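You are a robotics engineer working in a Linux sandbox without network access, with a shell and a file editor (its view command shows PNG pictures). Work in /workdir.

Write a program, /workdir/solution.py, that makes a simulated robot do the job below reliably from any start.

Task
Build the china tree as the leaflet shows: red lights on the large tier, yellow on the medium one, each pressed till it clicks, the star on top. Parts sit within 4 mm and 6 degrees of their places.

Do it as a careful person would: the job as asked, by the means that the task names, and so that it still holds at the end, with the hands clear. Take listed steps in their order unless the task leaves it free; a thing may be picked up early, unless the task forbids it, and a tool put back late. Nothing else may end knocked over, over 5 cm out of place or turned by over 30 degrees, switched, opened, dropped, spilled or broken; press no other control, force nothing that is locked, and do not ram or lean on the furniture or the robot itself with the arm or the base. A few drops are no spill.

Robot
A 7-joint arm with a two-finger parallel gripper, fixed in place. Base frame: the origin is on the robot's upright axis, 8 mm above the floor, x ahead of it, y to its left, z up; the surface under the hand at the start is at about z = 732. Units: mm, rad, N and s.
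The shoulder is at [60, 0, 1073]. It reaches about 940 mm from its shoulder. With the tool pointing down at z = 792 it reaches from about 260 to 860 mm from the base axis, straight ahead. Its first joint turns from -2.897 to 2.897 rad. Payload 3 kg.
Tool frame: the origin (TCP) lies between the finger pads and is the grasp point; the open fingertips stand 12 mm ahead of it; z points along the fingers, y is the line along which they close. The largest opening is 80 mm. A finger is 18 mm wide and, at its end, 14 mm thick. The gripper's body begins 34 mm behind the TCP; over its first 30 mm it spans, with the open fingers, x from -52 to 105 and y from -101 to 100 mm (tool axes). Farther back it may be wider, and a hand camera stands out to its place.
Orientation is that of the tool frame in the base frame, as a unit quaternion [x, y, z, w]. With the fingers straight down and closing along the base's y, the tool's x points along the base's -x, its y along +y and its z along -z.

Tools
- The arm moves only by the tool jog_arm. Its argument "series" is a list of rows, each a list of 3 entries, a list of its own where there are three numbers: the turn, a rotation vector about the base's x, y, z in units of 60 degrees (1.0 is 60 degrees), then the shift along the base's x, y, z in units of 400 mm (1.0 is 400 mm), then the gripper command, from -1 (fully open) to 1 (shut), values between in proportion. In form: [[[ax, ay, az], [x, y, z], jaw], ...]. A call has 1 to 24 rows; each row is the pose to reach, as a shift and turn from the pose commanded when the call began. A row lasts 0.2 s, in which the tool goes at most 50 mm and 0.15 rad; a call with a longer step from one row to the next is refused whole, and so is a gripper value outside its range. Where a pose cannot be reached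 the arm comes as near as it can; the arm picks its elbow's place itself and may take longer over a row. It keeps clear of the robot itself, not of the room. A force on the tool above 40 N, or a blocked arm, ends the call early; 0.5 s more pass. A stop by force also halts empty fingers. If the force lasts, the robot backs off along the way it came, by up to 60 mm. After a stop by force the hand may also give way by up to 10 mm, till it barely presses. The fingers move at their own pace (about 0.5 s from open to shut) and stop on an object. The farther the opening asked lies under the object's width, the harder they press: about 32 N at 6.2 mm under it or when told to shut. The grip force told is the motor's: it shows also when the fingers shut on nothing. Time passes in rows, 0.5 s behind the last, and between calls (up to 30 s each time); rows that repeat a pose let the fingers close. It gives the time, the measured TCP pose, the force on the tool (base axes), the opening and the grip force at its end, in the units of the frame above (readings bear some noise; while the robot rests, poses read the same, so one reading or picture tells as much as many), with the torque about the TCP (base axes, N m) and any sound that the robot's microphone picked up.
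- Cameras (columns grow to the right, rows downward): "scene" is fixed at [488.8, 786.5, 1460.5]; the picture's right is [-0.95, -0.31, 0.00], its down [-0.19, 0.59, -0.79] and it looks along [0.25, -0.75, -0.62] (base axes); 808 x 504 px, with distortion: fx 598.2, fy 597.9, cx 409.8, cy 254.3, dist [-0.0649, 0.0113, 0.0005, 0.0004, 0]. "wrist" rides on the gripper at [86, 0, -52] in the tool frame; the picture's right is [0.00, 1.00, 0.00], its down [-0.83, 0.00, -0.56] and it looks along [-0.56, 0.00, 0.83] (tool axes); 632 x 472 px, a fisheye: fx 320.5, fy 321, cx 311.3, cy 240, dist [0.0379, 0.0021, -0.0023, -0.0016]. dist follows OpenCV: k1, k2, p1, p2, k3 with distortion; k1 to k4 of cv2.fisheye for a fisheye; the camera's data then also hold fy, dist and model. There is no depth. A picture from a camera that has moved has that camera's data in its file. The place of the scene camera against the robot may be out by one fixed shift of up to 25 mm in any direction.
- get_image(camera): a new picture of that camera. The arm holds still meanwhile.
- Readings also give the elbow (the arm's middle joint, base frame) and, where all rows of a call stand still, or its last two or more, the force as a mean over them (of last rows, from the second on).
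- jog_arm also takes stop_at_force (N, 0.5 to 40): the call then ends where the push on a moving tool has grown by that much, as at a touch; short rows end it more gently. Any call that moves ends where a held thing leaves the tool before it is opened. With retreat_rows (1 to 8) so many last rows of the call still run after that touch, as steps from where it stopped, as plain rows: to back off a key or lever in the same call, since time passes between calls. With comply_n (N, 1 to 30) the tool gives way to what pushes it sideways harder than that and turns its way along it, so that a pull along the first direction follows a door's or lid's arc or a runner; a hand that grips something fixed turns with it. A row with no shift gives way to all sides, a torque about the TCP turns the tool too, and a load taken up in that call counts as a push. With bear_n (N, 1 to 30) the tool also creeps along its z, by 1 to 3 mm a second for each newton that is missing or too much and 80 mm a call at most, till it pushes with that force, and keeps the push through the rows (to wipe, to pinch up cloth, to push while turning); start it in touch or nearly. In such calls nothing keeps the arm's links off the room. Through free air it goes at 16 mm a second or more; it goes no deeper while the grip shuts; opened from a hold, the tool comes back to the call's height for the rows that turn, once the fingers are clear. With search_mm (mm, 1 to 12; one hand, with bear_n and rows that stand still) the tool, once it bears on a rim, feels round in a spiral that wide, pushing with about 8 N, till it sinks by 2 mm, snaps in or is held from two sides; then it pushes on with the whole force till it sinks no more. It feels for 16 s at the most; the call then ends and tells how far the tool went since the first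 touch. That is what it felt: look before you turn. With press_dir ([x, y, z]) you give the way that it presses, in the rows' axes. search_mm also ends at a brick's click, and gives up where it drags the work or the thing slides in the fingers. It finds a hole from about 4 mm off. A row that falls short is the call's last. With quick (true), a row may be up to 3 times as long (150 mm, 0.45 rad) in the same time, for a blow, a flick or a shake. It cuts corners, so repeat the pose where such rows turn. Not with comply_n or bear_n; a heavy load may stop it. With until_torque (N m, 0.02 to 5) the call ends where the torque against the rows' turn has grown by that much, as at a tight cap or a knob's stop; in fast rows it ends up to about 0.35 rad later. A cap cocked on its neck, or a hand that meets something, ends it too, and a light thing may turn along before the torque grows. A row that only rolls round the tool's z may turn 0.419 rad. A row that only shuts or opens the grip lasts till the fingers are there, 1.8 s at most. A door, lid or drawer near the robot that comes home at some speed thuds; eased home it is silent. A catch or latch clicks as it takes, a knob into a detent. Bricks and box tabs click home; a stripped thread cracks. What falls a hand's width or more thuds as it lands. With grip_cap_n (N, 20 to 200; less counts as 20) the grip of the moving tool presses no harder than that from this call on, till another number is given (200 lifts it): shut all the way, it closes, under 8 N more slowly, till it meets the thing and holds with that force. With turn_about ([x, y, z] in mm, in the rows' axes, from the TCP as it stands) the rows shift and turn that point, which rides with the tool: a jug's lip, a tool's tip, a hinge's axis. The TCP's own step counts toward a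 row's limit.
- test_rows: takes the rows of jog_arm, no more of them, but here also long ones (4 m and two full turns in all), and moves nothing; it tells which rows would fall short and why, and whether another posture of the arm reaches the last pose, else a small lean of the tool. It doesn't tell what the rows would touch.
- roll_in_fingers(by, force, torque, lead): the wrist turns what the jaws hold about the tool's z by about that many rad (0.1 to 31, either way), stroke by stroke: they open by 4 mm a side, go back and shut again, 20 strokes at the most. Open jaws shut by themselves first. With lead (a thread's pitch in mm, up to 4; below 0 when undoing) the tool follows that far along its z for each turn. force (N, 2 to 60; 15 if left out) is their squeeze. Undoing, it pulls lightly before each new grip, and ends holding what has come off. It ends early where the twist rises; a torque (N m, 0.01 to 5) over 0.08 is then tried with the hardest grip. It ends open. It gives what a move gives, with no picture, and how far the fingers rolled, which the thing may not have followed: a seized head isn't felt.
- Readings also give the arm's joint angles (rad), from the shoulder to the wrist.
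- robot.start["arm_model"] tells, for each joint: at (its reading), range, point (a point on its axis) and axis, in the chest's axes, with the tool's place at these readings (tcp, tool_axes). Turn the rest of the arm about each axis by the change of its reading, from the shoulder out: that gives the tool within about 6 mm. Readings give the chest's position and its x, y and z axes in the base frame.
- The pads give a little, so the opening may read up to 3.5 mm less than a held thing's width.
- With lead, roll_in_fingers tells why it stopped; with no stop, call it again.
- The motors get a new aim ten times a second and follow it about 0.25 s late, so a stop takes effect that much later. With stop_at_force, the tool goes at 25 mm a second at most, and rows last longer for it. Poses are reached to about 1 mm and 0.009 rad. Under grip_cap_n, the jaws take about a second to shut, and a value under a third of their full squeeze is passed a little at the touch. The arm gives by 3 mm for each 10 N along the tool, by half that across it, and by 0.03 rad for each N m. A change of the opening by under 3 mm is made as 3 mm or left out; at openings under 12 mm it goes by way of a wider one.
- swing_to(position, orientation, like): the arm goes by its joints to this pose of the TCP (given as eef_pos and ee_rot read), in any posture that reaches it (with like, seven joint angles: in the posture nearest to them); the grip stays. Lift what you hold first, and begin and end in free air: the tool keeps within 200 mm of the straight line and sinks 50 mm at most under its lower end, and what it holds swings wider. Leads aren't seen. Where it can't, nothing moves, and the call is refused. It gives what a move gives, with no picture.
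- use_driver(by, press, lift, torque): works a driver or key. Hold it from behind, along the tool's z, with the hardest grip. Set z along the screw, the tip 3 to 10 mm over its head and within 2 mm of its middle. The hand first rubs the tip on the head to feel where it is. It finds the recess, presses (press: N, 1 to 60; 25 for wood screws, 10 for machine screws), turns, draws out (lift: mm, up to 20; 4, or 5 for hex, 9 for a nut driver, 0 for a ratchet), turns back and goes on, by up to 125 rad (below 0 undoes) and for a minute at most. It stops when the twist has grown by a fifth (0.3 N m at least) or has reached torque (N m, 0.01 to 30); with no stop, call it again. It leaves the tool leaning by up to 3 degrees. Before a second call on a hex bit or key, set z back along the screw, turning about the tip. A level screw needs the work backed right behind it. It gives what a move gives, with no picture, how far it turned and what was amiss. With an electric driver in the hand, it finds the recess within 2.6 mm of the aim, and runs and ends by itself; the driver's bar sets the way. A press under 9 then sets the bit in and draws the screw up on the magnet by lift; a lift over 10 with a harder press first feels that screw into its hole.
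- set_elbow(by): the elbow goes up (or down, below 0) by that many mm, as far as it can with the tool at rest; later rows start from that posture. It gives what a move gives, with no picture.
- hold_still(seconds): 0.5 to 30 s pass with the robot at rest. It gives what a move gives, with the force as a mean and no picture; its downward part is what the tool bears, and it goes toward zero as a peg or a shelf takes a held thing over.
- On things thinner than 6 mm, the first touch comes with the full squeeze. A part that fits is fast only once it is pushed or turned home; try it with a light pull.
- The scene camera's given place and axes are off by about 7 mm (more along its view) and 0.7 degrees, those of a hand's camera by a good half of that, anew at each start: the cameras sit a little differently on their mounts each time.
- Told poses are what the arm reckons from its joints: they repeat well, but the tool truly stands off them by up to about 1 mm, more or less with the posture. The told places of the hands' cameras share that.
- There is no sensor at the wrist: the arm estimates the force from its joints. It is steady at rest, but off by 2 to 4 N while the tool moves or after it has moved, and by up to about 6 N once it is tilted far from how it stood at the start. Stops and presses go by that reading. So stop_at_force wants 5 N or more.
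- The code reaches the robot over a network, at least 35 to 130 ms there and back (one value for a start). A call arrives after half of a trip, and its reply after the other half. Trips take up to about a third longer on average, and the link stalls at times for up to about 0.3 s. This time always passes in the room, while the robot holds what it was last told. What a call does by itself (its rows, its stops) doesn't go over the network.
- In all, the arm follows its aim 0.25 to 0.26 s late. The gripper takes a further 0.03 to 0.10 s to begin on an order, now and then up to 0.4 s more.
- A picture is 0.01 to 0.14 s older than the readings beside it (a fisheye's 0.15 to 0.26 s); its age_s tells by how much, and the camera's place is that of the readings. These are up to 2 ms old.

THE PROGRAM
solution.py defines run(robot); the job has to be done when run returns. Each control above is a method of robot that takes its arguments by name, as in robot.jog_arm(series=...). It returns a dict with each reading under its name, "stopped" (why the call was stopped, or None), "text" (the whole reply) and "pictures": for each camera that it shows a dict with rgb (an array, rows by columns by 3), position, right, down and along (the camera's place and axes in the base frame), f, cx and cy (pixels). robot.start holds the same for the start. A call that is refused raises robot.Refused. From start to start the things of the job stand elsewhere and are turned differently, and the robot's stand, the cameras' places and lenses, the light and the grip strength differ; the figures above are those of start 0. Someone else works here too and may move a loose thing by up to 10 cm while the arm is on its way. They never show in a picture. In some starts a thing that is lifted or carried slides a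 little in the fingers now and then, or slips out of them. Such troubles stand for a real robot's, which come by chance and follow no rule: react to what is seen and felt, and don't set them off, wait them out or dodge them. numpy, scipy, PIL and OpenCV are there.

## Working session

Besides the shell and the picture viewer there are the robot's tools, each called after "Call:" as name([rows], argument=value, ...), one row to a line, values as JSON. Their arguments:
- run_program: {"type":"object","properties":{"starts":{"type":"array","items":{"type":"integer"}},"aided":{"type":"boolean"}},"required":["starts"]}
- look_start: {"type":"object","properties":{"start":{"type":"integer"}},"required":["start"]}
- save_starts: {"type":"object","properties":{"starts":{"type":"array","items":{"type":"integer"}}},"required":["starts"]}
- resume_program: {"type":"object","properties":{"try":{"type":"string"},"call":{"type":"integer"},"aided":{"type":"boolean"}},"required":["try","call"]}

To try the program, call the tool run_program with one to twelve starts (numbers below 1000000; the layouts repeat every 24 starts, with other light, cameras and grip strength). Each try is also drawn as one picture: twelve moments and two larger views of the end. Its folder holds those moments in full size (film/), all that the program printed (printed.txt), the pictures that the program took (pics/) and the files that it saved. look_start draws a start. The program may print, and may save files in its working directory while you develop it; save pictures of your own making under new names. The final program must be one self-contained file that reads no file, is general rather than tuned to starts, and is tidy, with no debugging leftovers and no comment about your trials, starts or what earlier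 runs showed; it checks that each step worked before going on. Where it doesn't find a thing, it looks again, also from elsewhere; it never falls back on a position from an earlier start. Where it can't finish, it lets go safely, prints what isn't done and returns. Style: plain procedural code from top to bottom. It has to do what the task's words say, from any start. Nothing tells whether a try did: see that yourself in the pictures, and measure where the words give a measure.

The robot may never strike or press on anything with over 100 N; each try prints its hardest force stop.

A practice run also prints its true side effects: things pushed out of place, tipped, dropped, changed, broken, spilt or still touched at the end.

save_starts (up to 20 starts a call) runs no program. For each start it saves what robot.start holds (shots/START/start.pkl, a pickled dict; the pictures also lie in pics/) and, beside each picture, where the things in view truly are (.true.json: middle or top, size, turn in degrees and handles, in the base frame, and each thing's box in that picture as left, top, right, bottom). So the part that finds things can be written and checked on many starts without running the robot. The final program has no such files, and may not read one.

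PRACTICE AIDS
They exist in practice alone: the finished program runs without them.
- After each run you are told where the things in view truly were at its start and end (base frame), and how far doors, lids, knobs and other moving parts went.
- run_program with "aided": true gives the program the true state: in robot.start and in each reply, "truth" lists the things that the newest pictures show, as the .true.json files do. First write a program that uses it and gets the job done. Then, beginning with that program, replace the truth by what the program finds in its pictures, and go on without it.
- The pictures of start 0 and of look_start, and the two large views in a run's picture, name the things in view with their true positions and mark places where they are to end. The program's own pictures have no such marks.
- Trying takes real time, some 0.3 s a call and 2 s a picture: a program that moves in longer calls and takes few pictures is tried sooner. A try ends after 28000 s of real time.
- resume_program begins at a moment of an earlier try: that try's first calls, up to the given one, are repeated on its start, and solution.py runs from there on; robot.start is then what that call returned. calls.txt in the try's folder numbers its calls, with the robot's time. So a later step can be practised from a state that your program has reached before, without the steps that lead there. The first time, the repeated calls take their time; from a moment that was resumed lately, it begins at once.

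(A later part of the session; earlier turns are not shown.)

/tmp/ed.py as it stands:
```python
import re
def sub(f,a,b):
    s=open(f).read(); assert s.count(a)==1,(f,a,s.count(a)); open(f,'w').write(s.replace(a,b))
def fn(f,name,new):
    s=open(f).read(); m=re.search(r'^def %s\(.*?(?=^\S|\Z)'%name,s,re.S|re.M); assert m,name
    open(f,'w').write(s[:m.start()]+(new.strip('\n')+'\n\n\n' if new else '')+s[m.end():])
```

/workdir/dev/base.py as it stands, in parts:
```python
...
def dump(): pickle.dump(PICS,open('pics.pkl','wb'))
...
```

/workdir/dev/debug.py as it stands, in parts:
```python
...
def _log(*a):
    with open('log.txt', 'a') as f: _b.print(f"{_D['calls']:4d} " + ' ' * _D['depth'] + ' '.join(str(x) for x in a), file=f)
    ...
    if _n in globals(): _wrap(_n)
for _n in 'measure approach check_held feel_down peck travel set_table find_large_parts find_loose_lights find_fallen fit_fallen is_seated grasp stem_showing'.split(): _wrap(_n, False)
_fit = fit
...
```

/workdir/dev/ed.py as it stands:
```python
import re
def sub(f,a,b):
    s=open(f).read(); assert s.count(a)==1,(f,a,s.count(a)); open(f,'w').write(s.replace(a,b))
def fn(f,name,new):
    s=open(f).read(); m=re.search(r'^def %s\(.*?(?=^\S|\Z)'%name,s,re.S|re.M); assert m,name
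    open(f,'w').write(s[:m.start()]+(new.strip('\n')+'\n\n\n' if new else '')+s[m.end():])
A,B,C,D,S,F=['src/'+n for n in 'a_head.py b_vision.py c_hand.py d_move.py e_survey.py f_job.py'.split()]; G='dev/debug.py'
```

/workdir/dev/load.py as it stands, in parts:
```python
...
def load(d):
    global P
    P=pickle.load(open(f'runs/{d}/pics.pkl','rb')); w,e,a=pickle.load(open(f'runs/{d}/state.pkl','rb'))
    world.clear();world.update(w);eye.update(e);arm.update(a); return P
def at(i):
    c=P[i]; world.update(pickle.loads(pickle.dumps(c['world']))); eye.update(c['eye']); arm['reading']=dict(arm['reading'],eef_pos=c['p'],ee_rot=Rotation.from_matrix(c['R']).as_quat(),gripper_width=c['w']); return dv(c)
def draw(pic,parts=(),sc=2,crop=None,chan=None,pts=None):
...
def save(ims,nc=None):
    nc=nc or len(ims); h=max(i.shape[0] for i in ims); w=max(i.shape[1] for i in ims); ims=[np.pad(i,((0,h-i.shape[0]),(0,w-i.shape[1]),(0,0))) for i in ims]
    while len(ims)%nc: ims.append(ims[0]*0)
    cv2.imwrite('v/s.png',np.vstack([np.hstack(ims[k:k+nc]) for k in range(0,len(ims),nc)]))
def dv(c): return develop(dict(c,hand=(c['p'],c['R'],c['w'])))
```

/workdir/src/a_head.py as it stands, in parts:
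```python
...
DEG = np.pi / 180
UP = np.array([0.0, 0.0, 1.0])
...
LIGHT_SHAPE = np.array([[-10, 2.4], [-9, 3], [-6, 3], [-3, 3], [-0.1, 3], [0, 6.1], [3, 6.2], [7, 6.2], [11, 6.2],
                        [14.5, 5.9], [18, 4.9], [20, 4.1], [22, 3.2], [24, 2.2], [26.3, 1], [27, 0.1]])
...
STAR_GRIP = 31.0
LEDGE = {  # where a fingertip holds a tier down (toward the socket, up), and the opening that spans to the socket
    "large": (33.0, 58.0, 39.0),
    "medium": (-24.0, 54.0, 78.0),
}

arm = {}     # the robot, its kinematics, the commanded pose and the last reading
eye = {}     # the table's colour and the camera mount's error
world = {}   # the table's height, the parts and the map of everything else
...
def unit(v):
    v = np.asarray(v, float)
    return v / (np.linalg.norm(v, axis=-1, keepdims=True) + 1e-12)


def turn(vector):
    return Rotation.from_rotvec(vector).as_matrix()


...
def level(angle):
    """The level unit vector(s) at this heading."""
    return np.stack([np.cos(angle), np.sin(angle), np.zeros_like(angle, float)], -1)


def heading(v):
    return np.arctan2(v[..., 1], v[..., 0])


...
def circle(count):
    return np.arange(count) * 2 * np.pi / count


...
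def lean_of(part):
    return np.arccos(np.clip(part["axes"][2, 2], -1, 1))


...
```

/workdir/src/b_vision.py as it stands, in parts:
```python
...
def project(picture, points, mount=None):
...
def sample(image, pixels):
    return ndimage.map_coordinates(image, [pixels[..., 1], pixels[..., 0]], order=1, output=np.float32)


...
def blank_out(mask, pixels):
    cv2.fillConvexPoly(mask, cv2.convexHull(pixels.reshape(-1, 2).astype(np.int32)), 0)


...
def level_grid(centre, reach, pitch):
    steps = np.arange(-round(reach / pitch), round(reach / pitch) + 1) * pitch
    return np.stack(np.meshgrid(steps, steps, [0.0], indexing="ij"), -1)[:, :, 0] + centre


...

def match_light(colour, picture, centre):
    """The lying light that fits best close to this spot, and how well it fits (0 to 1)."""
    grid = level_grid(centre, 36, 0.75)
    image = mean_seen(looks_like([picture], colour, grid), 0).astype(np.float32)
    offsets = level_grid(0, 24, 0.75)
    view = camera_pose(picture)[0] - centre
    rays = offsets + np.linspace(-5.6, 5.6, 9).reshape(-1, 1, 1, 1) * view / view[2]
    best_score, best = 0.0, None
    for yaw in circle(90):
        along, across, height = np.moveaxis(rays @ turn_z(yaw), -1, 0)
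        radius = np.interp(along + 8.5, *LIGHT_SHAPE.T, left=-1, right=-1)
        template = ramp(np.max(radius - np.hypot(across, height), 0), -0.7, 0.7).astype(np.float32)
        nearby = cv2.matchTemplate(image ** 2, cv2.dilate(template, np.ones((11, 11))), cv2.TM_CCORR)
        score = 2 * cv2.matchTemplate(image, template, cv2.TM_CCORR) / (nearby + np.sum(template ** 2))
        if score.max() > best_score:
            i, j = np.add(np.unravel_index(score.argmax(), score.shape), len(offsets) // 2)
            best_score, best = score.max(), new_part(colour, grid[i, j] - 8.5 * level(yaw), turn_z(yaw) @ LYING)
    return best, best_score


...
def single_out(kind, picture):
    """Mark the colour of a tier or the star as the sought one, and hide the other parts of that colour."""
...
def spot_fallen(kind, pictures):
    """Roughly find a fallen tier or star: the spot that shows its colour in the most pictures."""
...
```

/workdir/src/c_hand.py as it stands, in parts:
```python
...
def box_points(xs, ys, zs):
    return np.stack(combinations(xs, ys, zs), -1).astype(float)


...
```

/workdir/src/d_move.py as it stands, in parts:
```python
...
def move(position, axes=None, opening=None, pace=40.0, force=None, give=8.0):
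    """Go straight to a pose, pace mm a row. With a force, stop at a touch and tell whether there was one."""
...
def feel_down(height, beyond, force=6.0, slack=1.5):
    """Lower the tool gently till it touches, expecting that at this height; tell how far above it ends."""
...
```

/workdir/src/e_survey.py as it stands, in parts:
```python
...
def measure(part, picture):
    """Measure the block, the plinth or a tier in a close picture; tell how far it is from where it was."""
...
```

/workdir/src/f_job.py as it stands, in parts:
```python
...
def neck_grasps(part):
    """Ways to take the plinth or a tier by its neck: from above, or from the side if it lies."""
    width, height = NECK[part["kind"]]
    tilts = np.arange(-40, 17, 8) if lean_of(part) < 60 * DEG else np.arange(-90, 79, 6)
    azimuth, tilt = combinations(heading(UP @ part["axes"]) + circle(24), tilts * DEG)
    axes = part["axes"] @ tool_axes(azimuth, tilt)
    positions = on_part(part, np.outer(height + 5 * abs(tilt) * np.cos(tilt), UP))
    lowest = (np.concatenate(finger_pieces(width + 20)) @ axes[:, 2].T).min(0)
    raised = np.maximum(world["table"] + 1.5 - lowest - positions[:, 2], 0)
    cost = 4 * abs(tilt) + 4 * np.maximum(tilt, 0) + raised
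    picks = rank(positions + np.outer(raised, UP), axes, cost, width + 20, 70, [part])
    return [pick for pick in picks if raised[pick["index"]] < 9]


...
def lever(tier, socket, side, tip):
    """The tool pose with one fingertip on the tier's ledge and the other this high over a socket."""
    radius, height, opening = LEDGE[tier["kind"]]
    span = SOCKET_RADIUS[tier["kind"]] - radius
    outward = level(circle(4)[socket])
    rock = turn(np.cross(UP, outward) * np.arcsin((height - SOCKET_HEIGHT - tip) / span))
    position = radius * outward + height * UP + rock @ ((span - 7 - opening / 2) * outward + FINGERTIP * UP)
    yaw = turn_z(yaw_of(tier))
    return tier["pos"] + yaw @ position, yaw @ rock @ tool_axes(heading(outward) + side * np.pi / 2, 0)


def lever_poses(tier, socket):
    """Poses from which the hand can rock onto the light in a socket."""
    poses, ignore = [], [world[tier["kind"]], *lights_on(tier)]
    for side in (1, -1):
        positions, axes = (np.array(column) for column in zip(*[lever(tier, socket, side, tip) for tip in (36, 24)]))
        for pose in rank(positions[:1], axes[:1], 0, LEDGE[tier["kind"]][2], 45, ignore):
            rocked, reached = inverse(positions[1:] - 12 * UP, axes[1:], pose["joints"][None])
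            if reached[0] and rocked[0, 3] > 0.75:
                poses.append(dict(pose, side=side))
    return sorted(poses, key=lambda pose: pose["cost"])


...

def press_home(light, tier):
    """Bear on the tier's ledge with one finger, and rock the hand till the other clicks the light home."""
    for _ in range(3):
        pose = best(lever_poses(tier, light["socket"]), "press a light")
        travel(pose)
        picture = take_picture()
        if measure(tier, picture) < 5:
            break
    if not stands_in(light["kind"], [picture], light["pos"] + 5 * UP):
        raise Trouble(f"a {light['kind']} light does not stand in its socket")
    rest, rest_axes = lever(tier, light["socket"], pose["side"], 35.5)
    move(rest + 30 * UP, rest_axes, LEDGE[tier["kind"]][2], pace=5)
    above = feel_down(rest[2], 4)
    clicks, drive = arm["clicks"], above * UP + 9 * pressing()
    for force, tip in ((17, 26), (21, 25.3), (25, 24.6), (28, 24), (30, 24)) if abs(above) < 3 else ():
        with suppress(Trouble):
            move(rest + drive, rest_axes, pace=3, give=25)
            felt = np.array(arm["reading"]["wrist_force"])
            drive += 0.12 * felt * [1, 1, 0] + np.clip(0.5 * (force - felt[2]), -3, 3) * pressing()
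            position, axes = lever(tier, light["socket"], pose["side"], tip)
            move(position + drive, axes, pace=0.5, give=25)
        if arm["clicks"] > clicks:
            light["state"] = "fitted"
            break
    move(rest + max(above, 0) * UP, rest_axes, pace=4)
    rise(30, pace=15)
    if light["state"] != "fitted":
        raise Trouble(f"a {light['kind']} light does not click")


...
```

```bash
cd /workdir && cat > /tmp/st3.py <<'E'
exec(open('dev/load.py').read())
R=pickle.load(open('/tmp/R.pkl','rb')); ims=[]; last=None
for x in [x for x in R if x[4]>=7]+[x for x in R if x[4]<=1][100:190:23]:
    if x[0]!=last: load(x[0]); last=x[0]
    L=[l for l in open(f'runs/{x[0]}/log.txt') if l.split()[:2]==[str(x[1]),'press_home']][0]
    pos=np.array(L.split('@[')[1].split(']')[0].split(),float)
    for k in (x[3]-1,x[3]):
        pic=at(k); c=project(pic,pos+16*UP); c=np.clip(c,45,[587,427])
        im=draw(pic,sc=2.3,crop=(c[0]-45,c[1]-45,c[0]+45,c[1]+45),pts=pos+np.outer([0,5,19,32],UP))
        cv2.putText(im,f'{x[0][9:]} t{x[4]}',(3,14),0,.5,(255,255,255)); ims.append(im)
save(ims,6)
E
python /tmp/st3.py
```

```text
(no output)
```

View /workdir/v/s.png

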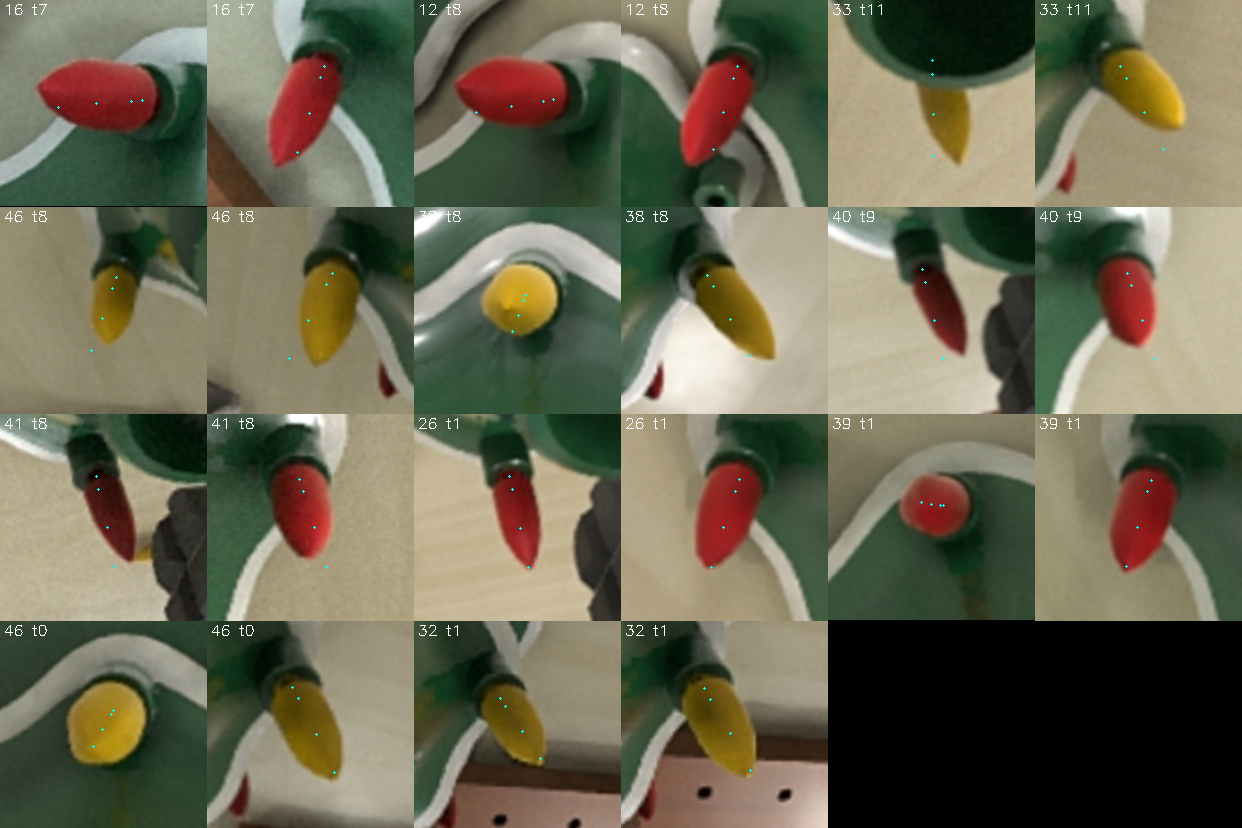

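```bash
cd /workdir && python - <<'E'
exec(open('dev/ed.py').read())
sub(B,'def match_light(','''def find_tip(light, picture):
    """How far the tip of a light in a socket is from where it will be when the light is home."""
    heights, radii = LIGHT_SHAPE[LIGHT_SHAPE[:, 0] >= 0].T[..., None, None]
    body = (radii * level(circle(16)) + heights * UP).reshape(-1, 3)
    corner = project(picture, light["pos"] + 16 * UP) - 60
    patch = sample(picture[light["kind"]], corner + np.mgrid[:240, :240].T / 2) - 0.5

    def cover(offset):
        leaning = (body + (offset[2] + 2) * UP) @ turn(np.cross(offset, UP) / (offset[2] + 29))
        pixels = 2 * (project(picture, light["pos"] - 2 * UP + leaning) - corner)
        mask = np.ones(patch.shape, np.uint8)
        blank_out(mask, pixels + 0.5)
        return patch[mask == 0].sum()

    offset = 4.0 * UP
    for step in (2.0, 0.5):
        offset = max(offset + step * box_points(range(-4, 5), range(-4, 5), range(-2, 3)), key=cover)
    return offset


def match_light(''')
E
cat > /tmp/st4.py <<'E'
exec(open('dev/load.py').read())
R=pickle.load(open('/tmp/R.pkl','rb')); last=None; O=[]
for x in R:
    if x[0]!=last: load(x[0]); last=x[0]
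    L=[l for l in open(f'runs/{x[0]}/log.txt') if l.split()[:2]==[str(x[1]),'press_home']][0]
    pos=np.array(L.split('@[')[1].split(']')[0].split(),float)
    pic=at(x[3]); light=min(world['lights'],key=lambda l:np.linalg.norm(l['pos']-pos)); measure(world[light['holder']],pic)
    t=time.time(); o=find_tip(light,pic); t=time.time()-t
    tilt=np.hypot(*o[:2])/(o[2]+29)/DEG; O.append((tilt,x[4],o[2],x[5],x[2]=='red'))
    out=unit((light['pos']-world[light['holder']]['pos'])*[1,1,0])
    if tilt>4.2 or x[4]>=5 or abs(o[2]-x[5])>1.6 or not x[7]: print(x,o,round(tilt,1),'radial',round(o@out,1))
O=np.array(O); print(t)
for k in (0,1):
    X=O[O[:,4]==k]; print((X[:,0]-X[:,1]).mean(),(X[:,0]-X[:,1]).std(),(X[:,2]-X[:,3]).mean(),(X[:,2]-X[:,3]).std())
E
python /tmp/st4.py
```

```text
('033_start10', 492, 'yellow', 63, 1, 5.0, 1, True) [-5.  8. -1.] 19.3 radial 5.1
('033_start10', 501, 'yellow', 64, 1, 5.0, 2, True) [-0.5  7.   0. ] 13.9 radial 3.4
('033_start10', 511, 'yellow', 65, 0, 5.0, 1, True) [-5.5  0.  -0.5] 11.1 radial 2.3
('033_start10', 521, 'yellow', 66, 0, 4.0, 2, True) [-1.  -8.  -0.5] 16.2 radial 2.5
('033_start11', 509, 'yellow', 67, 0, 5.0, 2, True) [-4.5  6.5 -1. ] 16.2 radial 3.4
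('033_start11', 518, 'yellow', 68, 1, 6.0, 2, True) [0.  5.5 0. ] 10.9 radial 2.7
('033_start11', 528, 'yellow', 69, 1, 5.0, 2, True) [-7.5  0.5 -1. ] 15.4 radial 3.3
('033_start11', 538, 'yellow', 70, 0, 5.0, 2, True) [ 5.   4.  -0.5] 12.9 radial 2.4
('033_start13', 485, 'red', 62, 0, 6.0, 2, True) [-1.  1.  4.] 2.5 radial -0.6
('033_start13', 518, 'red', 65, 1, 6.0, 2, True) [ 2.  -0.5  4. ] 3.6 radial 1.2
('033_start13', 685, 'yellow', 87, 1, 5.0, 2, True) [-5.   5.5 -1. ] 15.2 radial 2.9
('033_start13', 694, 'yellow', 88, 1, 5.0, 1, True) [-1.   5.5  0.5] 10.9 radial 3.2
('033_start13', 704, 'yellow', 89, 1, 5.0, 1, True) [-4.  -1.   0.5] 8.0 radial 2.5
('033_start13', 714, 'yellow', 90, 2, 6.0, 2, True) [ 0.5 -7.5  1.5] 14.1 radial 3.5
('033_start14', 283, 'red', 38, 1, 5.0, 2, True) [0.5 2.5 3.5] 4.5 radial 0.4
('033_start14', 552, 'yellow', 73, 0, 5.0, 2, True) [ 5.5 -4.5  0. ] 14.0 radial 3.1
('033_start14', 561, 'yellow', 74, 0, 5.0, 2, True) [4.  5.5 0.5] 13.2 radial 3.3
('033_start14', 571, 'yellow', 75, 0, 5.0, 2, True) [-5.5  4.   0. ] 13.4 radial 3.4
('033_start16', 309, 'red', 43, 7, 5.0, 2, True) [ 2. -7.  3.] 13.0 radial 4.9
('033_start16', 691, 'yellow', 88, 1, 6.0, 2, True) [-5.   0.5  1. ] 9.6 radial 1.8
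('033_start16', 700, 'yellow', 89, 3, 6.0, 2, True) [-7.   3.5  0. ] 15.5 radial 5.8
('033_start16', 710, 'yellow', 90, 1, 6.0, 2, True) [-6.  -4.5 -0.5] 15.1 radial 2.8
('033_start16', 720, 'yellow', 91, 0, 2.0, 2, True) [ 0.5  3.5 -1. ] 7.2 radial 1.4
('033_start17', 272, 'red', 36, 4, 5.0, 2, True) [-2.5  0.   5. ] 4.2 radial 2.4
('033_start17', 616, 'yellow', 78, 0, 2.0, 2, True) [-0.5  4.  -1. ] 8.2 radial 1.5
('033_start17', 625, 'yellow', 79, 0, 4.0, 2, True) [3. 5. 0.] 11.5 radial 2.9
('033_start17', 635, 'yellow', 80, 1, 5.0, 2, True) [-5.   2.5  1. ] 10.7 radial 3.2
('033_start17', 645, 'yellow', 81, 0, 3.0, 2, True) [-3.  -4.  -0.5] 10.1 radial 2.1
('033_start19', 267, 'red', 36, 4, 5.0, 2, True) [-2.  2.  5.] 4.8 radial 2.7
('033_start19', 499, 'yellow', 64, 1, 4.0, 2, True) [-4.5  1.5  0. ] 9.4 radial 2.6
('033_start19', 508, 'yellow', 65, 1, 5.0, 2, True) [-4.5  4.5  0. ] 12.6 radial 3.2
('033_start19', 518, 'yellow', 66, 0, 5.0, 2, True) [-7. -5. -1.] 17.6 radial 3.1
('033_start19', 528, 'yellow', 67, 1, 5.0, 2, True) [ 2.   7.5 -0.5] 15.6 radial 3.9
('033_start8', 223, 'red', 33, 2, 5.0, 9, False) [-0.5  5.   3. ] 9.0 radial 0.6
('033_start8', 280, 'red', 42, 1, 5.0, 10, False) [0.  0.  4.5] 0.0 radial 0.0
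('033_start8', 323, 'red', 50, 1, 2.0, 10, False) [-1.   0.5  1.5] 2.1 radial 0.7
('033_start8', 363, 'red', 58, 2, 1.0, 10, False) [-0.5 -0.5  2. ] 1.3 radial -0.4
('034_start12', 340, 'red', 47, 1, 5.0, 2, True) [0.  1.5 3. ] 2.7 radial 0.6
('034_start12', 349, 'red', 48, 8, 6.0, 4, True) [ 1.5 -7.5  3.5] 13.5 radial 6.3
('034_start12', 395, 'red', 54, 1, 5.0, 2, True) [ 2.  -1.5  3. ] 4.5 radial 0.6
('034_start12', 595, 'yellow', 78, 1, 5.0, 2, True) [-5.  0.  0.] 9.9 radial 1.8
('034_start12', 604, 'yellow', 79, 1, 5.0, 1, True) [-5.5  4.  -0.5] 13.7 radial 3.6
('034_start12', 614, 'yellow', 80, 2, 6.0, 2, True) [-4.  -5.5  0.5] 13.2 radial 3.6
('034_start12', 624, 'yellow', 81, 1, 5.0, 2, True) [ 0.5  6.  -1. ] 12.3 radial 2.7
('034_start18', 315, 'red', 45, 5, 5.0, 2, True) [ 2.  -3.5  4. ] 7.0 radial 2.9
('034_start18', 553, 'yellow', 78, 1, 4.0, 2, True) [-6.5  0.  -0.5] 13.1 radial 3.4
('034_start18', 562, 'yellow', 79, 0, 4.0, 2, True) [-4.   2.5  0.5] 9.2 radial 2.1
('034_start18', 572, 'yellow', 80, 2, 4.0, 2, True) [-3.  -6.  -0.5] 13.5 radial 3.6
('034_start18', 582, 'yellow', 81, 1, 5.0, 2, True) [-1.5  7.5 -1. ] 15.7 radial 2.7
('034_start20', 499, 'yellow', 62, 0, 5.0, 2, True) [0.5 6.5 0. ] 12.9 radial 2.4
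('034_start20', 508, 'yellow', 63, 1, 5.0, 2, True) [ 6.   6.5 -0.5] 17.8 radial 4.4
('034_start20', 518, 'yellow', 64, 1, 5.0, 2, True) [-3.   4.   0.5] 9.7 radial 1.7
('034_start20', 528, 'yellow', 65, 0, 5.0, 2, True) [-4.  -3.   0.5] 9.7 radial 1.7
('034_start23', 302, 'red', 47, 0, 5.0, 1, True) [2.5 0.5 2.5] 4.6 radial -0.2
('034_start23', 525, 'yellow', 73, 1, 5.0, 1, True) [-2. -7. -1.] 14.9 radial 2.8
('034_start23', 534, 'yellow', 74, 0, 5.0, 1, True) [-3.   6.  -0.5] 13.5 radial 2.8
('034_start23', 544, 'yellow', 75, 0, 4.0, 1, True) [1.  5.5 0.5] 10.9 radial 2.6
('034_start3', 279, 'red', 37, 0, 5.0, 2, True) [-2.  1.  3.] 4.0 radial 1.4
('034_start3', 291, 'red', 38, 1, 5.0, 2, True) [ 2.5 -1.5  2.5] 5.3 radial 2.4
('034_start3', 502, 'yellow', 64, 1, 5.0, 2, True) [-6.  5.  0.] 15.4 radial 2.4
('034_start3', 511, 'yellow', 65, 1, 5.0, 2, True) [-2.5  7.  -0.5] 14.9 radial 4.9
('034_start3', 521, 'yellow', 66, 1, 5.0, 2, True) [-6.5 -1.5 -0.5] 13.4 radial 3.7
('034_start3', 531, 'yellow', 67, 1, 4.0, 2, True) [ 0.  -5.5 -0.5] 11.1 radial 2.0
('034_start8', 220, 'red', 32, 1, 5.0, 2, True) [4. 0. 2.] 7.4 radial 0.9
('034_start8', 494, 'yellow', 65, 0, 5.0, 2, True) [-4.  6. -1.] 14.8 radial 3.0
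('034_start8', 503, 'yellow', 66, 0, 4.0, 2, True) [ 0.5  7.5 -0.5] 15.1 radial 3.5
('034_start8', 513, 'yellow', 67, 1, 5.0, 2, True) [-7.5 -0.5 -0.5] 15.1 radial 4.4
('034_start8', 523, 'yellow', 68, 2, 5.0, 2, True) [ 1. -6.  1.] 11.6 radial 4.0
('044_start26', 482, 'yellow', 61, 0, 5.0, 2, True) [6.5 5.  0. ] 16.2 radial 4.3
('044_start26', 491, 'yellow', 62, 1, 5.0, 2, True) [ 7.   1.5 -0.5] 14.4 radial 3.8
('044_start26', 501, 'yellow', 63, 1, 5.0, 4, True) [-2.5  7.5 -0.5] 15.9 radial 5.0
('044_start26', 514, 'yellow', 64, 1, 5.0, 2, True) [-7.  -2.5  0. ] 14.7 radial 4.8
('044_start28', 403, 'red', 66, 0, 5.0, 2, True) [1.  1.5 3. ] 3.2 radial 0.0
('044_start28', 562, 'yellow', 87, 1, 5.0, 2, True) [ 6.5  6.  -0.5] 17.8 radial 4.6
('044_start28', 571, 'yellow', 88, 4, 6.0, 2, True) [-8.   5.  -0.5] 19.0 radial 6.8
('044_start28', 581, 'yellow', 89, 2, 5.0, 2, True) [-9.  -7.5 -1. ] 24.0 radial 5.6
('044_start28', 591, 'yellow', 90, 0, 4.0, 2, True) [ 2.   6.5 -1. ] 13.9 radial 3.3
('044_start33', 513, 'yellow', 65, 0, 5.0, 2, True) [-4.   6.5 -1. ] 15.6 radial 3.6
('044_start33', 522, 'yellow', 66, 11, 6.0, 8, True) [-5.  1.  1.] 9.7 radial 4.8
('044_start33', 538, 'yellow', 67, 2, 5.0, 2, True) [-5.  1.  0.] 10.1 radial 1.7
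('044_start33', 548, 'yellow', 68, 1, 5.0, 2, True) [-0.5 -6.5 -0.5] 13.1 radial 2.8
('044_start36', 545, 'yellow', 74, 1, 5.0, 2, True) [-5.  -0.5  0.5] 9.8 radial 1.5
('044_start36', 554, 'yellow', 75, 1, 5.0, 2, True) [-4.5  2.5  0. ] 10.2 radial 3.2
('044_start36', 564, 'yellow', 76, 0, 5.0, 2, True) [-5.  -5.   0.5] 13.7 radial 2.6
('044_start36', 574, 'yellow', 77, 0, 6.0, 2, True) [ 0.5  7.5 -0.5] 15.1 radial 3.5
('044_start39', 310, 'red', 40, 1, 6.0, 2, True) [ 2.5 -1.   3. ] 4.8 radial 0.5
('044_start39', 510, 'yellow', 65, 0, 6.0, 2, True) [-4.  -8.  -0.5] 18.0 radial 4.4
('044_start39', 519, 'yellow', 66, 0, 5.0, 2, True) [-1.5  7.5 -1. ] 15.7 radial 2.9
('044_start39', 529, 'yellow', 67, 1, 5.0, 2, True) [ 2.5  7.5 -0.5] 15.9 radial 4.8
('044_start39', 539, 'yellow', 68, 1, 5.0, 2, True) [-6.   2.  -0.5] 12.7 radial 3.9
('044_start42', 310, 'red', 45, 0, 3.0, 2, True) [-1.   1.5  5. ] 3.0 radial -1.2
('044_start42', 568, 'yellow', 85, 0, 5.0, 2, True) [-7.   0.  -0.5] 14.1 radial 3.6
('044_start42', 577, 'yellow', 86, 0, 3.0, 2, True) [-3.5  2.5 -0.5] 8.6 radial 1.7
('044_start42', 587, 'yellow', 87, 0, 5.0, 2, True) [-2.5 -3.   1. ] 7.5 radial 1.3
('044_start42', 597, 'yellow', 88, 1, 5.0, 2, True) [-0.5  9.5 -1. ] 19.5 radial 4.5
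('044_start45', 232, 'red', 33, 1, 5.0, 2, True) [-2.  0.  3.] 3.6 radial 0.6
('044_start45', 253, 'red', 35, 2, 6.0, 2, True) [ 2. -1.  4.] 3.9 radial 1.6
('044_start45', 454, 'yellow', 59, 3, 6.0, 2, True) [-4.5  9.   0. ] 19.9 radial 5.9
('044_start45', 463, 'yellow', 60, 5, 6.0, 2, True) [-2.5  8.5  2. ] 16.4 radial 6.0
('044_start45', 473, 'yellow', 61, 2, 5.0, 2, True) [-5.  -0.5  1. ] 9.6 radial 2.7
('044_start45', 483, 'yellow', 62, 0, 6.0, 2, True) [-0.5 -8.  -1. ] 16.4 radial 3.2
('044_start46', 327, 'red', 46, 1, 5.0, 2, True) [-0.5  1.   3. ] 2.0 radial 0.6
('044_start46', 348, 'red', 48, 2, 5.0, 2, True) [ 2.5 -3.   3. ] 7.0 radial 1.3
('044_start46', 545, 'yellow', 73, 8, 6.0, 4, True) [-4.5  6.   0. ] 14.8 radial -2.9
('044_start46', 556, 'yellow', 74, 1, 6.0, 2, True) [5.5 5.5 0. ] 15.4 radial 4.0
('044_start46', 566, 'yellow', 75, 2, 6.0, 2, True) [-2.   4.5  1. ] 9.4 radial 0.8
('044_start46', 576, 'yellow', 76, 0, 6.0, 2, True) [-5.  -4.5 -0.5] 13.5 radial 3.2
('047_start27', 279, 'red', 38, 1, 6.0, 2, True) [-1.5  3.   3. ] 6.0 radial -0.2
('047_start27', 300, 'red', 40, 5, 6.0, 2, True) [-2. -3.  5.] 6.1 radial 3.0
('047_start27', 312, 'red', 41, 2, 6.0, 2, True) [ 3.5 -2.   3. ] 7.2 radial 3.2
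('047_start27', 508, 'yellow', 66, 3, 5.0, 2, True) [-5.   8.5 -1. ] 20.2 radial 6.1
('047_start27', 517, 'yellow', 67, 2, 6.0, 2, True) [-2.5  9.5  0. ] 19.4 radial 5.7
('047_start27', 527, 'yellow', 68, 2, 6.0, 2, True) [-5. -3.  1.] 11.1 radial 4.6
('047_start27', 537, 'yellow', 69, 3, 6.0, 2, True) [ 2.5 -5.5  1.5] 11.3 radial 4.3
('047_start29', 748, 'yellow', 117, 1, 6.0, 2, True) [-3.5  7.   0. ] 15.5 radial 3.4
('047_start29', 757, 'yellow', 118, 2, 5.0, 2, True) [1.5 9.  0. ] 18.0 radial 4.2
('047_start29', 767, 'yellow', 119, 1, 5.0, 2, True) [-6.   0.5 -0.5] 12.1 radial 3.2
('047_start29', 777, 'yellow', 120, 1, 5.0, 10, False) [-2.  -7.5  0. ] 15.3 radial 2.9
('047_start29', 835, 'yellow', 131, 2, 5.0, 2, True) [ 0.  -6.5  1. ] 12.4 radial 4.0
('047_start30', 242, 'red', 33, 3, 5.0, 2, True) [3.5 1.5 4. ] 6.6 radial 2.7
('047_start30', 469, 'yellow', 59, 2, 5.0, 2, True) [ 0.5  8.  -1. ] 16.4 radial 3.5
('047_start30', 480, 'yellow', 60, 2, 5.0, 2, True) [ 6.  7. -1.] 18.9 radial 4.2
('047_start30', 491, 'yellow', 61, 1, 6.0, 2, True) [-4.5  2.5  0. ] 10.2 radial 3.3
('047_start30', 501, 'yellow', 62, 2, 5.0, 2, True) [-3.  -5.5  0. ] 12.4 radial 3.9
('047_start31', 234, 'red', 33, 3, 6.0, 2, True) [-1.   2.5  5. ] 4.5 radial 1.9
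('047_start31', 451, 'yellow', 58, 1, 6.0, 2, True) [ 6.5 -5.5 -0.5] 17.1 radial 4.1
('047_start31', 460, 'yellow', 59, 3, 6.0, 2, True) [5.5 8.5 0.5] 19.7 radial 6.0
('047_start31', 470, 'yellow', 60, 0, 5.0, 2, True) [-4.   3.5 -0.5] 10.7 radial 2.5
('047_start31', 480, 'yellow', 61, 0, 4.0, 2, True) [-3. -3.  0.] 8.4 radial 1.8
('047_start32', 261, 'red', 38, 1, 6.0, 2, True) [ 1.5 -0.5  4. ] 2.7 radial 0.8
('047_start32', 522, 'yellow', 73, 1, 5.0, 1, True) [-1.  -6.5  0. ] 13.0 radial 2.6
('047_start32', 531, 'yellow', 74, 0, 5.0, 2, True) [-3.5  5.  -0.5] 12.3 radial 2.4
('047_start32', 541, 'yellow', 75, 1, 5.0, 1, True) [-0.5  7.   0. ] 13.9 radial 4.1
('047_start32', 551, 'yellow', 76, 1, 6.0, 1, True) [-5.5 -1.   0.5] 10.9 radial 3.8
('047_start34', 463, 'yellow', 61, 0, 5.0, 2, True) [-4.5  5.5 -0.5] 14.3 radial 3.1
('047_start34', 472, 'yellow', 62, 2, 5.0, 2, True) [-1.5  7.  -0.5] 14.4 radial 4.3
('047_start34', 482, 'yellow', 63, 1, 5.0, 1, True) [-6.  -1.5 -0.5] 12.4 radial 3.9
('047_start34', 492, 'yellow', 64, 1, 5.0, 2, True) [-0.5 -6.5  1.5] 12.2 radial 2.3
('047_start35', 248, 'red', 34, 1, 6.0, 2, True) [2.  1.5 4. ] 4.3 radial 0.9
('047_start35', 257, 'red', 35, 3, 5.0, 2, True) [-0.5 -4.5  3. ] 8.1 radial 1.6
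('047_start35', 269, 'red', 36, 4, 5.0, 2, True) [ 4.5 -1.5  3. ] 8.5 radial 2.6
('047_start35', 281, 'red', 37, 2, 5.0, 2, True) [1. 3. 3.] 5.7 radial 1.7
('047_start35', 515, 'yellow', 64, 0, 5.0, 2, True) [-3.   6.5  0. ] 14.1 radial 4.1
('047_start35', 524, 'yellow', 65, 1, 5.0, 2, True) [0.  5.5 0. ] 10.9 radial 2.8
('047_start35', 534, 'yellow', 66, 3, 6.0, 2, True) [-8.5 -0.5 -0.5] 17.1 radial 4.7
('047_start35', 544, 'yellow', 67, 2, 4.0, 2, True) [ 7.   4.  -0.5] 16.2 radial 4.0
('047_start37', 300, 'red', 39, 3, 5.0, 2, True) [1.  3.5 3. ] 6.5 radial 2.2
('047_start37', 513, 'yellow', 65, 1, 4.0, 2, True) [-5.  7. -1.] 17.6 radial 4.3
('047_start37', 522, 'yellow', 66, 1, 5.0, 2, True) [0. 9. 0.] 17.8 radial 3.7
('047_start37', 532, 'yellow', 67, 1, 5.0, 2, True) [-6.   0.5  0. ] 11.9 radial 2.0
('047_start37', 542, 'yellow', 68, 1, 5.0, 2, True) [ 0.5 -9.   0. ] 17.8 radial 4.2
('047_start38', 293, 'red', 40, 2, 5.0, 2, True) [ 1.5 -2.   2.5] 4.5 radial 1.4
('047_start38', 505, 'yellow', 65, 1, 5.0, 2, True) [0.  7.5 0. ] 14.8 radial 3.0
('047_start38', 514, 'yellow', 66, 1, 5.0, 2, True) [ 5.   7.  -0.5] 17.3 radial 4.3
('047_start38', 524, 'yellow', 67, 8, 6.0, 4, True) [-9.5  1.   1. ] 18.2 radial 8.2
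('047_start38', 536, 'yellow', 68, 2, 6.0, 2, True) [-5.  -7.  -0.5] 17.3 radial 4.3
('047_start40', 312, 'red', 44, 9, 5.0, 10, False) [-0.5 -7.   7.5] 11.0 radial -3.3
('047_start41', 336, 'red', 60, 8, 6.0, 10, False) [ 2.  -3.5  5. ] 6.8 radial -2.8
('047_start41', 668, 'yellow', 100, 1, 5.0, 2, True) [-0.5  7.5 -1. ] 15.4 radial 3.4
('047_start41', 677, 'yellow', 101, 1, 5.0, 2, True) [ 4.5  6.5 -0.5] 15.9 radial 3.3
('047_start41', 687, 'yellow', 102, 2, 6.0, 2, True) [-6.5  2.   1. ] 13.0 radial 4.6
('047_start41', 697, 'yellow', 103, 2, 6.0, 2, True) [-3.  -7.   0.5] 14.8 radial 4.5
0.08901715278625488
12.697374414562091 3.258456112748832 -5.203252032520325 0.8110953107658034
1.524024669312698 1.65177726389427 -0.8795620437956204 0.9694711242471885
```

```bash
cd /workdir && cat > /tmp/st3.py <<'E'
exec(open('dev/load.py').read())
R=pickle.load(open('/tmp/R.pkl','rb')); ims=[]; last=None; K=[]
for x in R:
    if x[0]!=last: load(x[0]); last=x[0]
    L=[l for l in open(f'runs/{x[0]}/log.txt') if l.split()[:2]==[str(x[1]),'press_home']][0]
    pos=np.array(L.split('@[')[1].split(']')[0].split(),float)
    pic=at(x[3]); light=min(world['lights'],key=lambda l:np.linalg.norm(l['pos']-pos)); measure(world[light['holder']],pic)
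    K.append((x,{k:v for k,v in P[x[3]].items() if k not in('world',)},dict(light),dict(world[light['holder']])))
    if (x[0],x[1]) in [('047_start29',777),('047_start41',668),('044_start46',545),('034_start8',220),('047_start35',257)]:
        c=project(pic,pos+16*UP)
        for ch in (None,x[2]): ims.append(draw(pic,sc=2.3,chan=ch,crop=(c[0]-45,c[1]-45,c[0]+45,c[1]+45),pts=light['pos']+np.outer([0,5,19,32],UP)))
save(ims,6); pickle.dump(K,open('/tmp/K.pkl','wb'))
E
python /tmp/st3.py
```

```text
(no output)
```

View /workdir/v/s.png

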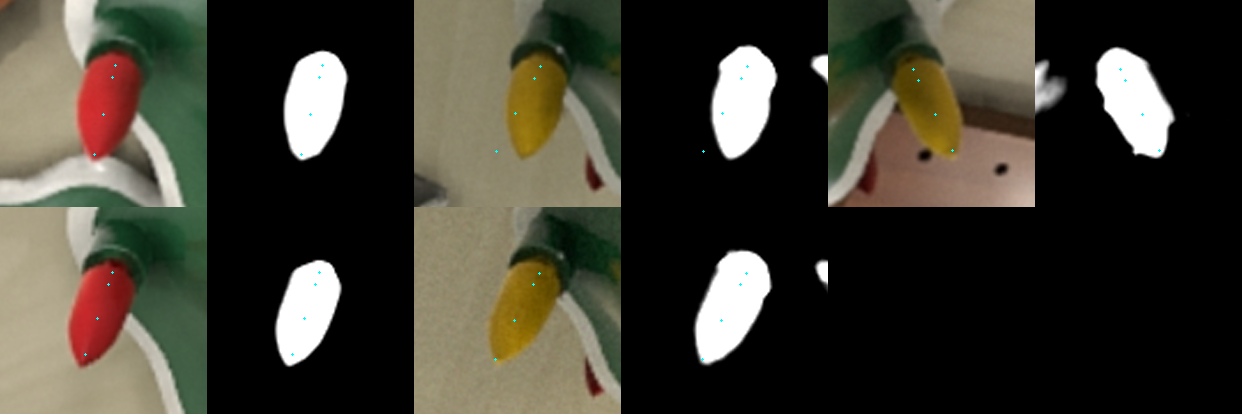

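```bash
cd /workdir && python - <<'E'
exec(open('dev/ed.py').read())
fn(B,'find_tip','''def tip_offset(light, picture):
    """How far the tip of a light that is started in a socket stands to one side."""
    heights, radii = LIGHT_SHAPE[LIGHT_SHAPE[:, 0] >= 0].T[..., None, None]
    body = ((radii + 0.6) * level(circle(16)) + (heights + 5.5) * UP).reshape(-1, 3)
    foot, middle = project(picture, light["pos"] + np.outer([0, 17], UP))
    pixels = middle - 60 + np.mgrid[:240, :240].T / 2
    upper_half = (sample(picture[light["kind"]], pixels) - 0.5) * ((pixels - middle) @ (middle - foot) > 0)

    def cover(offset):
        outside = np.ones(upper_half.shape, np.uint8)
        leaning = light["pos"] + body + np.outer(body[:, 2] / body[:, 2].max(), offset)
        blank_out(outside, 2 * (project(picture, leaning) - pixels[0, 0]) + 0.5)
        return upper_half[outside == 0].sum()

    return max(level_grid(0, 8, 0.5).reshape(-1, 3), key=cover)
''')
E
cat > /tmp/st4.py <<'E'
exec(open('dev/load.py').read())
O=[]
for x,c,light,tier in pickle.load(open('/tmp/K.pkl','rb')):
    eye.update(c['eye']); pic=dv(c); o=tip_offset(light,pic); out=unit((light['pos']-tier['pos'])*[1,1,0])
    O.append((np.hypot(*o[:2])/34/DEG,x[4],x[5],o@out,o@np.cross(UP,out),o@unit((light['pos']-pic['position'])*[1,1,0])))
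O=np.array(O)
for h in (2,3,4,5,6):
    X=O[(O[:,2]==h)&(O[:,1]<=2)]; print(h,len(X),X[:,0].mean().round(1),X[:,0].max().round(1),X[:,3:].mean(0),X[:,3:].std(0))
print(O[O[:,1]>=4])
E
python /tmp/st4.py; awk '$1>=777 && $1<=784 || $1>=835 && $1<=845' runs/047_start29/log.txt | sed 's/  */ /g' | cut -c1-150
```

```text
2 7 7.4 8.4 [-1.94 -2.68 -4.34] [0.48 2.85 0.43]
3 5 5.9 6.8 [-1.89 -0.79 -3.48] [0.28 2.89 0.47]
4 33 4.1 6.1 [-1.15 -0.62 -2.34] [0.54 2.09 0.78]
5 148 2.8 6.0 [-0.7  -0.04 -1.54] [0.58 1.56 0.78]
6 39 2.5 5.1 [-0.42  0.12 -1.15] [0.89 1.28 0.85]
[[ 5.96  7.    5.    3.23  1.44  2.44]
 [ 5.4   4.    5.    1.33  2.91 -2.36]
 [ 4.3   4.    5.    2.42  0.81 -0.05]
 [ 7.77  8.    6.    4.54  0.82  2.22]
 [ 3.04  5.    5.    1.69 -0.63 -0.06]
 [ 3.47  4.    6.    0.89  1.86 -1.16]
 [11.34 11.    6.    1.38  6.58 -5.  ]
 [ 4.91  5.    6.    2.46 -1.57  2.57]
 [10.66  8.    6.   -6.31 -0.45 -3.61]
 [ 7.63  5.    6.    2.24  3.94 -3.  ]
 [ 1.88  4.    5.    1.09  0.23  0.59]
 [ 6.58  8.    6.    3.52  1.69  0.3 ]
 [11.8   9.    5.   -3.71  5.94 -6.78]
 [ 9.07  8.    6.   -3.19  4.34 -5.13]]
 777 press_home yellow@[509.7 486. 853.3]/-27.1/0.1 medium@[459.9 524. 829.5]/52.8/0.1
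 779 travel pose[472.2 514.7 898.5] q[ 0.9 0.5 -0. 1.8 -0.1 0.9 -3.1] c0.4 -> None 
 781 pic 120
 781 measure medium@[459.6 523.9 829.3]/53.1/0.5 -> 0.54 q0.87 true[ 0.7 -0.9 0.7] y-37.0 t0
 783 feel_down 898.17 4 -> 1.03 
 784 * None [471.2, 514.8, 898.5] [-2.8, -0.3, 15.3] 79.6 med867/0 yel868/2 yel863/0
 784 ~~ moved jog_arm yellow [410.0, 561.0, 863.0] [11. 9. 0.] -13.0 0 tcp [471.2, 514.8, 898.5] 79.6
 784 ~~ moved jog_arm yellow [423.0, 473.0, 863.0] [-10. 9. 0.] -14.0 0 tcp [471.2, 514.8, 898.5] 79.6
 784 ~~ moved jog_arm yellow [510.0, 486.0, 868.0] [ -9. -12. 0.] -13.0 2 tcp [471.2, 514.8, 898.5] 79.6
 784 ~~ moved jog_arm yellow [497.0, 573.0, 863.0] [ 11. -11. 0.] -13.0 0 tcp [471.2, 514.8, 898.5] 79.6
 835 pic 130
 835 measure medium@[459.7 523.3 829.3]/52.3/0.3 -> 0.65 q0.82 true[ 0.2 -0.2 0.7] y-37.0 t0
 835 is_seated medium -> True 
 835 press_home yellow@[508.9 485.5 853. ]/12.8/0.1 medium@[459.7 523.3 829.3]/52.3/0.3
 836 travel pose[471.9 513.8 898.4] q[ 0.9 0.5 -0. 1.8 -0.1 0.9 -3.1] c0.2 -> None 
 838 pic 131
 838 measure medium@[459.9 523.6 829.4]/52.3/0.2 -> 0.42 q0.85 true[ 0.3 -0.6 0.6] y-37.0 t0
 840 feel_down 898.23 4 -> 0.77 
 841 * None [472.5, 513.2, 898.5] [-0.1, -2.2, 14.8] 79.4 med867/0 yel863/0 yel868/2 yel863/0
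 842 * snap [473.3, 512.5, 895.2] [-0.3, 0.1, 16.7] 79.4 med867/0 yel863/0 yel863/2 yel863/0
 844 inspect medium@[459.9 523.6 829.4]/52.3/0.2
```

```bash
cd /workdir && awk '$1>=785 && $1<=835' runs/047_start29/log.txt | grep -v -e ' pic ' -e travel -e '\* None' | sed 's/  */ /g' | cut -c1-140; sed -n 781,786p runs/047_start29/calls.txt; for d in runs/04[47]_*; do awk -v d=$d '/press_home/{p=1} /seat_tier|== step/{p=0;y=""} p&&/measure (medium|large)/{match($0,/ y-?[0-9]+/); v=substr($0,RSTART+2,RLENGTH-2); if(y!=""&&(v-y>1||y-v>1)) print d,$1,$3,y,v; y=v}' $d/log.txt; done
```

```text
 795 !! press_home yellow@[509.7 486. 853.3]/-27.1/0.1 medium@[459.9 524. 829.5]/52.8/0.1 Trouble('a yellow light does not click')
 795 put_away 
 795 survey 
 814 find_large_parts <6> -> [] 
 814 inspect medium@[459.6 523.9 829.3]/53.1/0.5
 817 measure medium@[459.8 523.2 829.2]/39.5/0.2 -> 8.36 q0.89 true[ 1.1 -1.2 0.8] y-50.0 t0
 817 find_loose_lights <6> -> [] 
 817 is_seated medium -> False 
 817 seat_tier medium@[459.8 523.2 829.2]/39.5/0.2
 820 measure medium@[460. 522.7 829.6]/39.4/0.1 -> 0.54 q0.82 true[ 1.1 -0.7 0.4] y-50.0 t0
 822 feel_down 898.61 0 -> -0.21 
 823 grasp medium@[460. 522.7 829.6]/39.4/0.1 [460.1 522.7 898.6] 59 39 -> True 
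 828 fit medium@[460.2 523.1 867.4]/52.2/0.1 q0.72 true[-0.1 0. 0.6] y-37.0 t0 
 830 feel_down 898.93 12 9 2.00 -> -0.43 
 830 peck [459.3 523.5 898.9] 20.00 -> None 
 835 measure medium@[459.7 523.3 829.3]/52.3/0.3 -> 0.65 q0.82 true[ 0.2 -0.2 0.7] y-37.0 t0
 835 is_seated medium -> True 
 835 press_home yellow@[508.9 485.5 853. ]/12.8/0.1 medium@[459.7 523.3 829.3]/52.3/0.3
781 1158.5 s get_image
782 1159.9 s jog_arm
783 1164.0 s jog_arm
784 1165.3 s jog_arm
785 1168.1 s jog_arm
786 1169.0 s jog_arm
runs/047_start29 817 medium@[459.8 -37 -50
runs/047_start41 420 large@[329.7 -150 -165
```

```bash
cd /workdir && cat > /tmp/st5.py <<'E'
import glob,re,numpy as np
np.set_printoptions(precision=1,suppress=True)
for kind in ('medium','large'):
  O=[]
  for d in sorted(glob.glob('runs/04[47]_*')+glob.glob('runs/034_*')):
    L=open(d+'/log.txt').read().split('\n'); st=0
    for l in L:
        m=re.match(r' *(\d+) +press_home \w+@\[(.*?)\].* '+kind,l)
        if m: lp=np.array(m[2].split(),float); st=1
        m=re.search(r'measure '+kind+r'@\[(.*?)\].*true\[(.*?)\]',l)
        if m and st: c=np.array(m[1].split(),float); e=np.array(m[2].split(),float); st=2
        m=re.search(r'\* \w+ +\[(.*?)\] \[(.*?)\] ([\d.]+)',l)
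        if m and st==2:
            st=0; p=np.array(eval(m[1])); u=(lp-c)*[1,1,0]; u/=np.linalg.norm(u); w=float(m[3]); r=(c-[60,0,0])*[1,1,0]; r/=np.linalg.norm(r)
            O.append(((p-c-e)@u-w/2,(p-c-e)@np.cross([0,0,1],u),w,(p-c)@u,e@u,u@r))
  O=np.array(O); print(kind,len(O),O.mean(0),O.std(0),np.sort(O[:,0])[[0,1,2,3,4,-5,-4,-3,-2,-1]])
  for lo,hi in((-1.1,-.4),(-.4,.4),(.4,1.1)):
    X=O[(O[:,5]>lo)&(O[:,5]<hi)]
    if len(X): print('  ',len(X),X.mean(0),X.std(0))
E
python /tmp/st5.py
```

```text
medium 96 [-24.3  -0.1  79.6  15.6   0.1   0. ] [0.8 0.6 0.3 0.5 0.5 0.7] [-26.2 -26.  -25.7 -25.5 -25.3 -23.  -22.4 -22.1 -21.8 -21.8]
   23 [-24.1   0.   79.8  15.8   0.   -1. ] [0.9 0.4 0.3 0.6 0.4 0. ]
   49 [-24.3  -0.1  79.6  15.6   0.1  -0. ] [0.8 0.6 0.2 0.5 0.6 0. ]
   24 [-24.3  -0.2  79.3  15.5   0.1   1. ] [0.6 0.6 0.2 0.4 0.4 0. ]
large 103 [43.1  0.1 38.9 62.6  0.  -0.1] [0.6 0.9 0.4 0.4 0.5 0.7] [41.9 42.  42.  42.  42.  44.  44.1 44.2 45.1 45.7]
   60 [43.1  0.2 39.  62.6  0.  -0.7] [0.7 0.9 0.4 0.5 0.5 0. ]
   43 [43.1 -0.2 38.8 62.6  0.1  0.7] [0.6 0.9 0.4 0.2 0.5 0. ]
```

```bash
cd /workdir && python - <<'E'
exec(open('dev/ed.py').read())
sub(B,'(heights + 5.5) * UP','(heights + 4.4) * UP')
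sub(A,'''LEDGE = {  # where a fingertip holds a tier down (toward the socket, up), and the opening that spans to the socket
    "large": (33.0, 58.0, 39.0),
    "medium": (-24.0, 54.0, 78.0),
}
''','''LEDGE = {"large": (33.0, 58.0), "medium": (-24.0, 54.0)}  # where a fingertip holds a tier down: toward the socket, up
STRADDLE = {"large": (29.8, 39.0), "medium": (41.6, 80.0)}  # the tool's distance from there, and its opening
''')
sub(F,'''    radius, height, opening = LEDGE[tier["kind"]]
''','''    radius, height = LEDGE[tier["kind"]]
''')
sub(F,'(span - 7 - opening / 2) * outward','STRADDLE[tier["kind"]][0] * outward')
s=open(F).read().replace('LEDGE[tier["kind"]][2]','STRADDLE[tier["kind"]][1]'); open(F,'w').write(s)
sub(F,'def press_home(','''def set_upright(light, tier, side, picture):
    """If a light leans in or out in its socket, stroke its tip upright with one fingertip."""
    outward = unit((light["pos"] - tier["pos"]) * [1, 1, 0])
    lean = np.clip(tip_offset(light, picture) @ outward, -4.5, 4.5)
    if abs(lean) > 2:
        position, axes = lever(tier, light["socket"], side, 27)
        for aside, up in ((lean, 12), (lean, 4), (-lean, 4), (-lean, 12)):
            move(position + aside / 2 * outward + up * UP, axes, pace=2)


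def press_home(''')
sub(F,'''    above = feel_down(rest[2], 4)
''','''    set_upright(light, tier, pose["side"], picture)
    move(rest + 15 * UP, rest_axes, pace=5)
    above = feel_down(rest[2], 4)
''')
sub(F,'''    tilts = np.arange(-40, 17, 8) if lean_of(part) < 60 * DEG else np.arange(-90, 79, 6)''','''    tilts = np.arange(-64, 17, 8) if lean_of(part) < 60 * DEG else np.arange(-90, 79, 6)''')
sub(G,"is_seated grasp stem_showing'","is_seated grasp stem_showing tip_offset'")
open(G,'a').write('''_LEAN = []
_rel = release
def release(state, *a):
    if state == 'started' and _LEAN:
        l = arm['held']; t = world['large' if l['kind'] == 'red' else 'medium']; ang = _LEAN.pop(0)
        R = turn(np.cross(UP, level(heading(l['pos'] - t['pos']) + ang * DEG)) * 7 * DEG); c = l['pos'] - 8 * UP
        move(c + R @ (arm['pos'] - c), R @ arm['axes'], pace=1); _log('FORCED lean', ang)
    return _rel(state, *a)
''')
E
cat > /tmp/t.py <<'E'
exec(open('dev/load.py').read())
load('047_start40'); L=open('runs/047_start40/log.txt').read().split('\n')
idx=[int(l.split()[-1]) for l in L if ' pic ' in l and 363<=int(l.split()[0])<=383]; print(idx)
ps=[at(i) for i in idx]; print(spot_fallen('large',ps[:6]),world['plinth']['pos'])
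print([l for l in L if l.strip() and 378<=int(l.split()[0])<=383])
p=single_out('large',ps[0]); save([draw(ps[0],sc=1),draw(dict(p,x=p['sought']*p['clear']),sc=1,chan='x')])
E
python /tmp/t.py
```

```text
[53, 54, 55, 56, 57, 58]
[603.79 127.18 737.3 ] [586.83 120.34 732.3 ]
[' 378  travel pose[ 664.4  391.  1082.3] q[ 0.6  0.3  0.   1.9  0.   0.4 -3.1] c0.0 -> None ', ' 380  pic 57', ' 381  travel pose[ 437.9  327.3 1082.3] q[ 0.7 -0.3 -0.   2.6  0.   0.3 -3.1] c0.2 -> None ', ' 383  pic 58', ' 383  find_large_parts <6> -> [] ', ' 383  find_fallen large@[587.  120.8 840.1]/57.4/0.2 <6> -> False ', ' 383  find_loose_lights <6> -> [] ']
```

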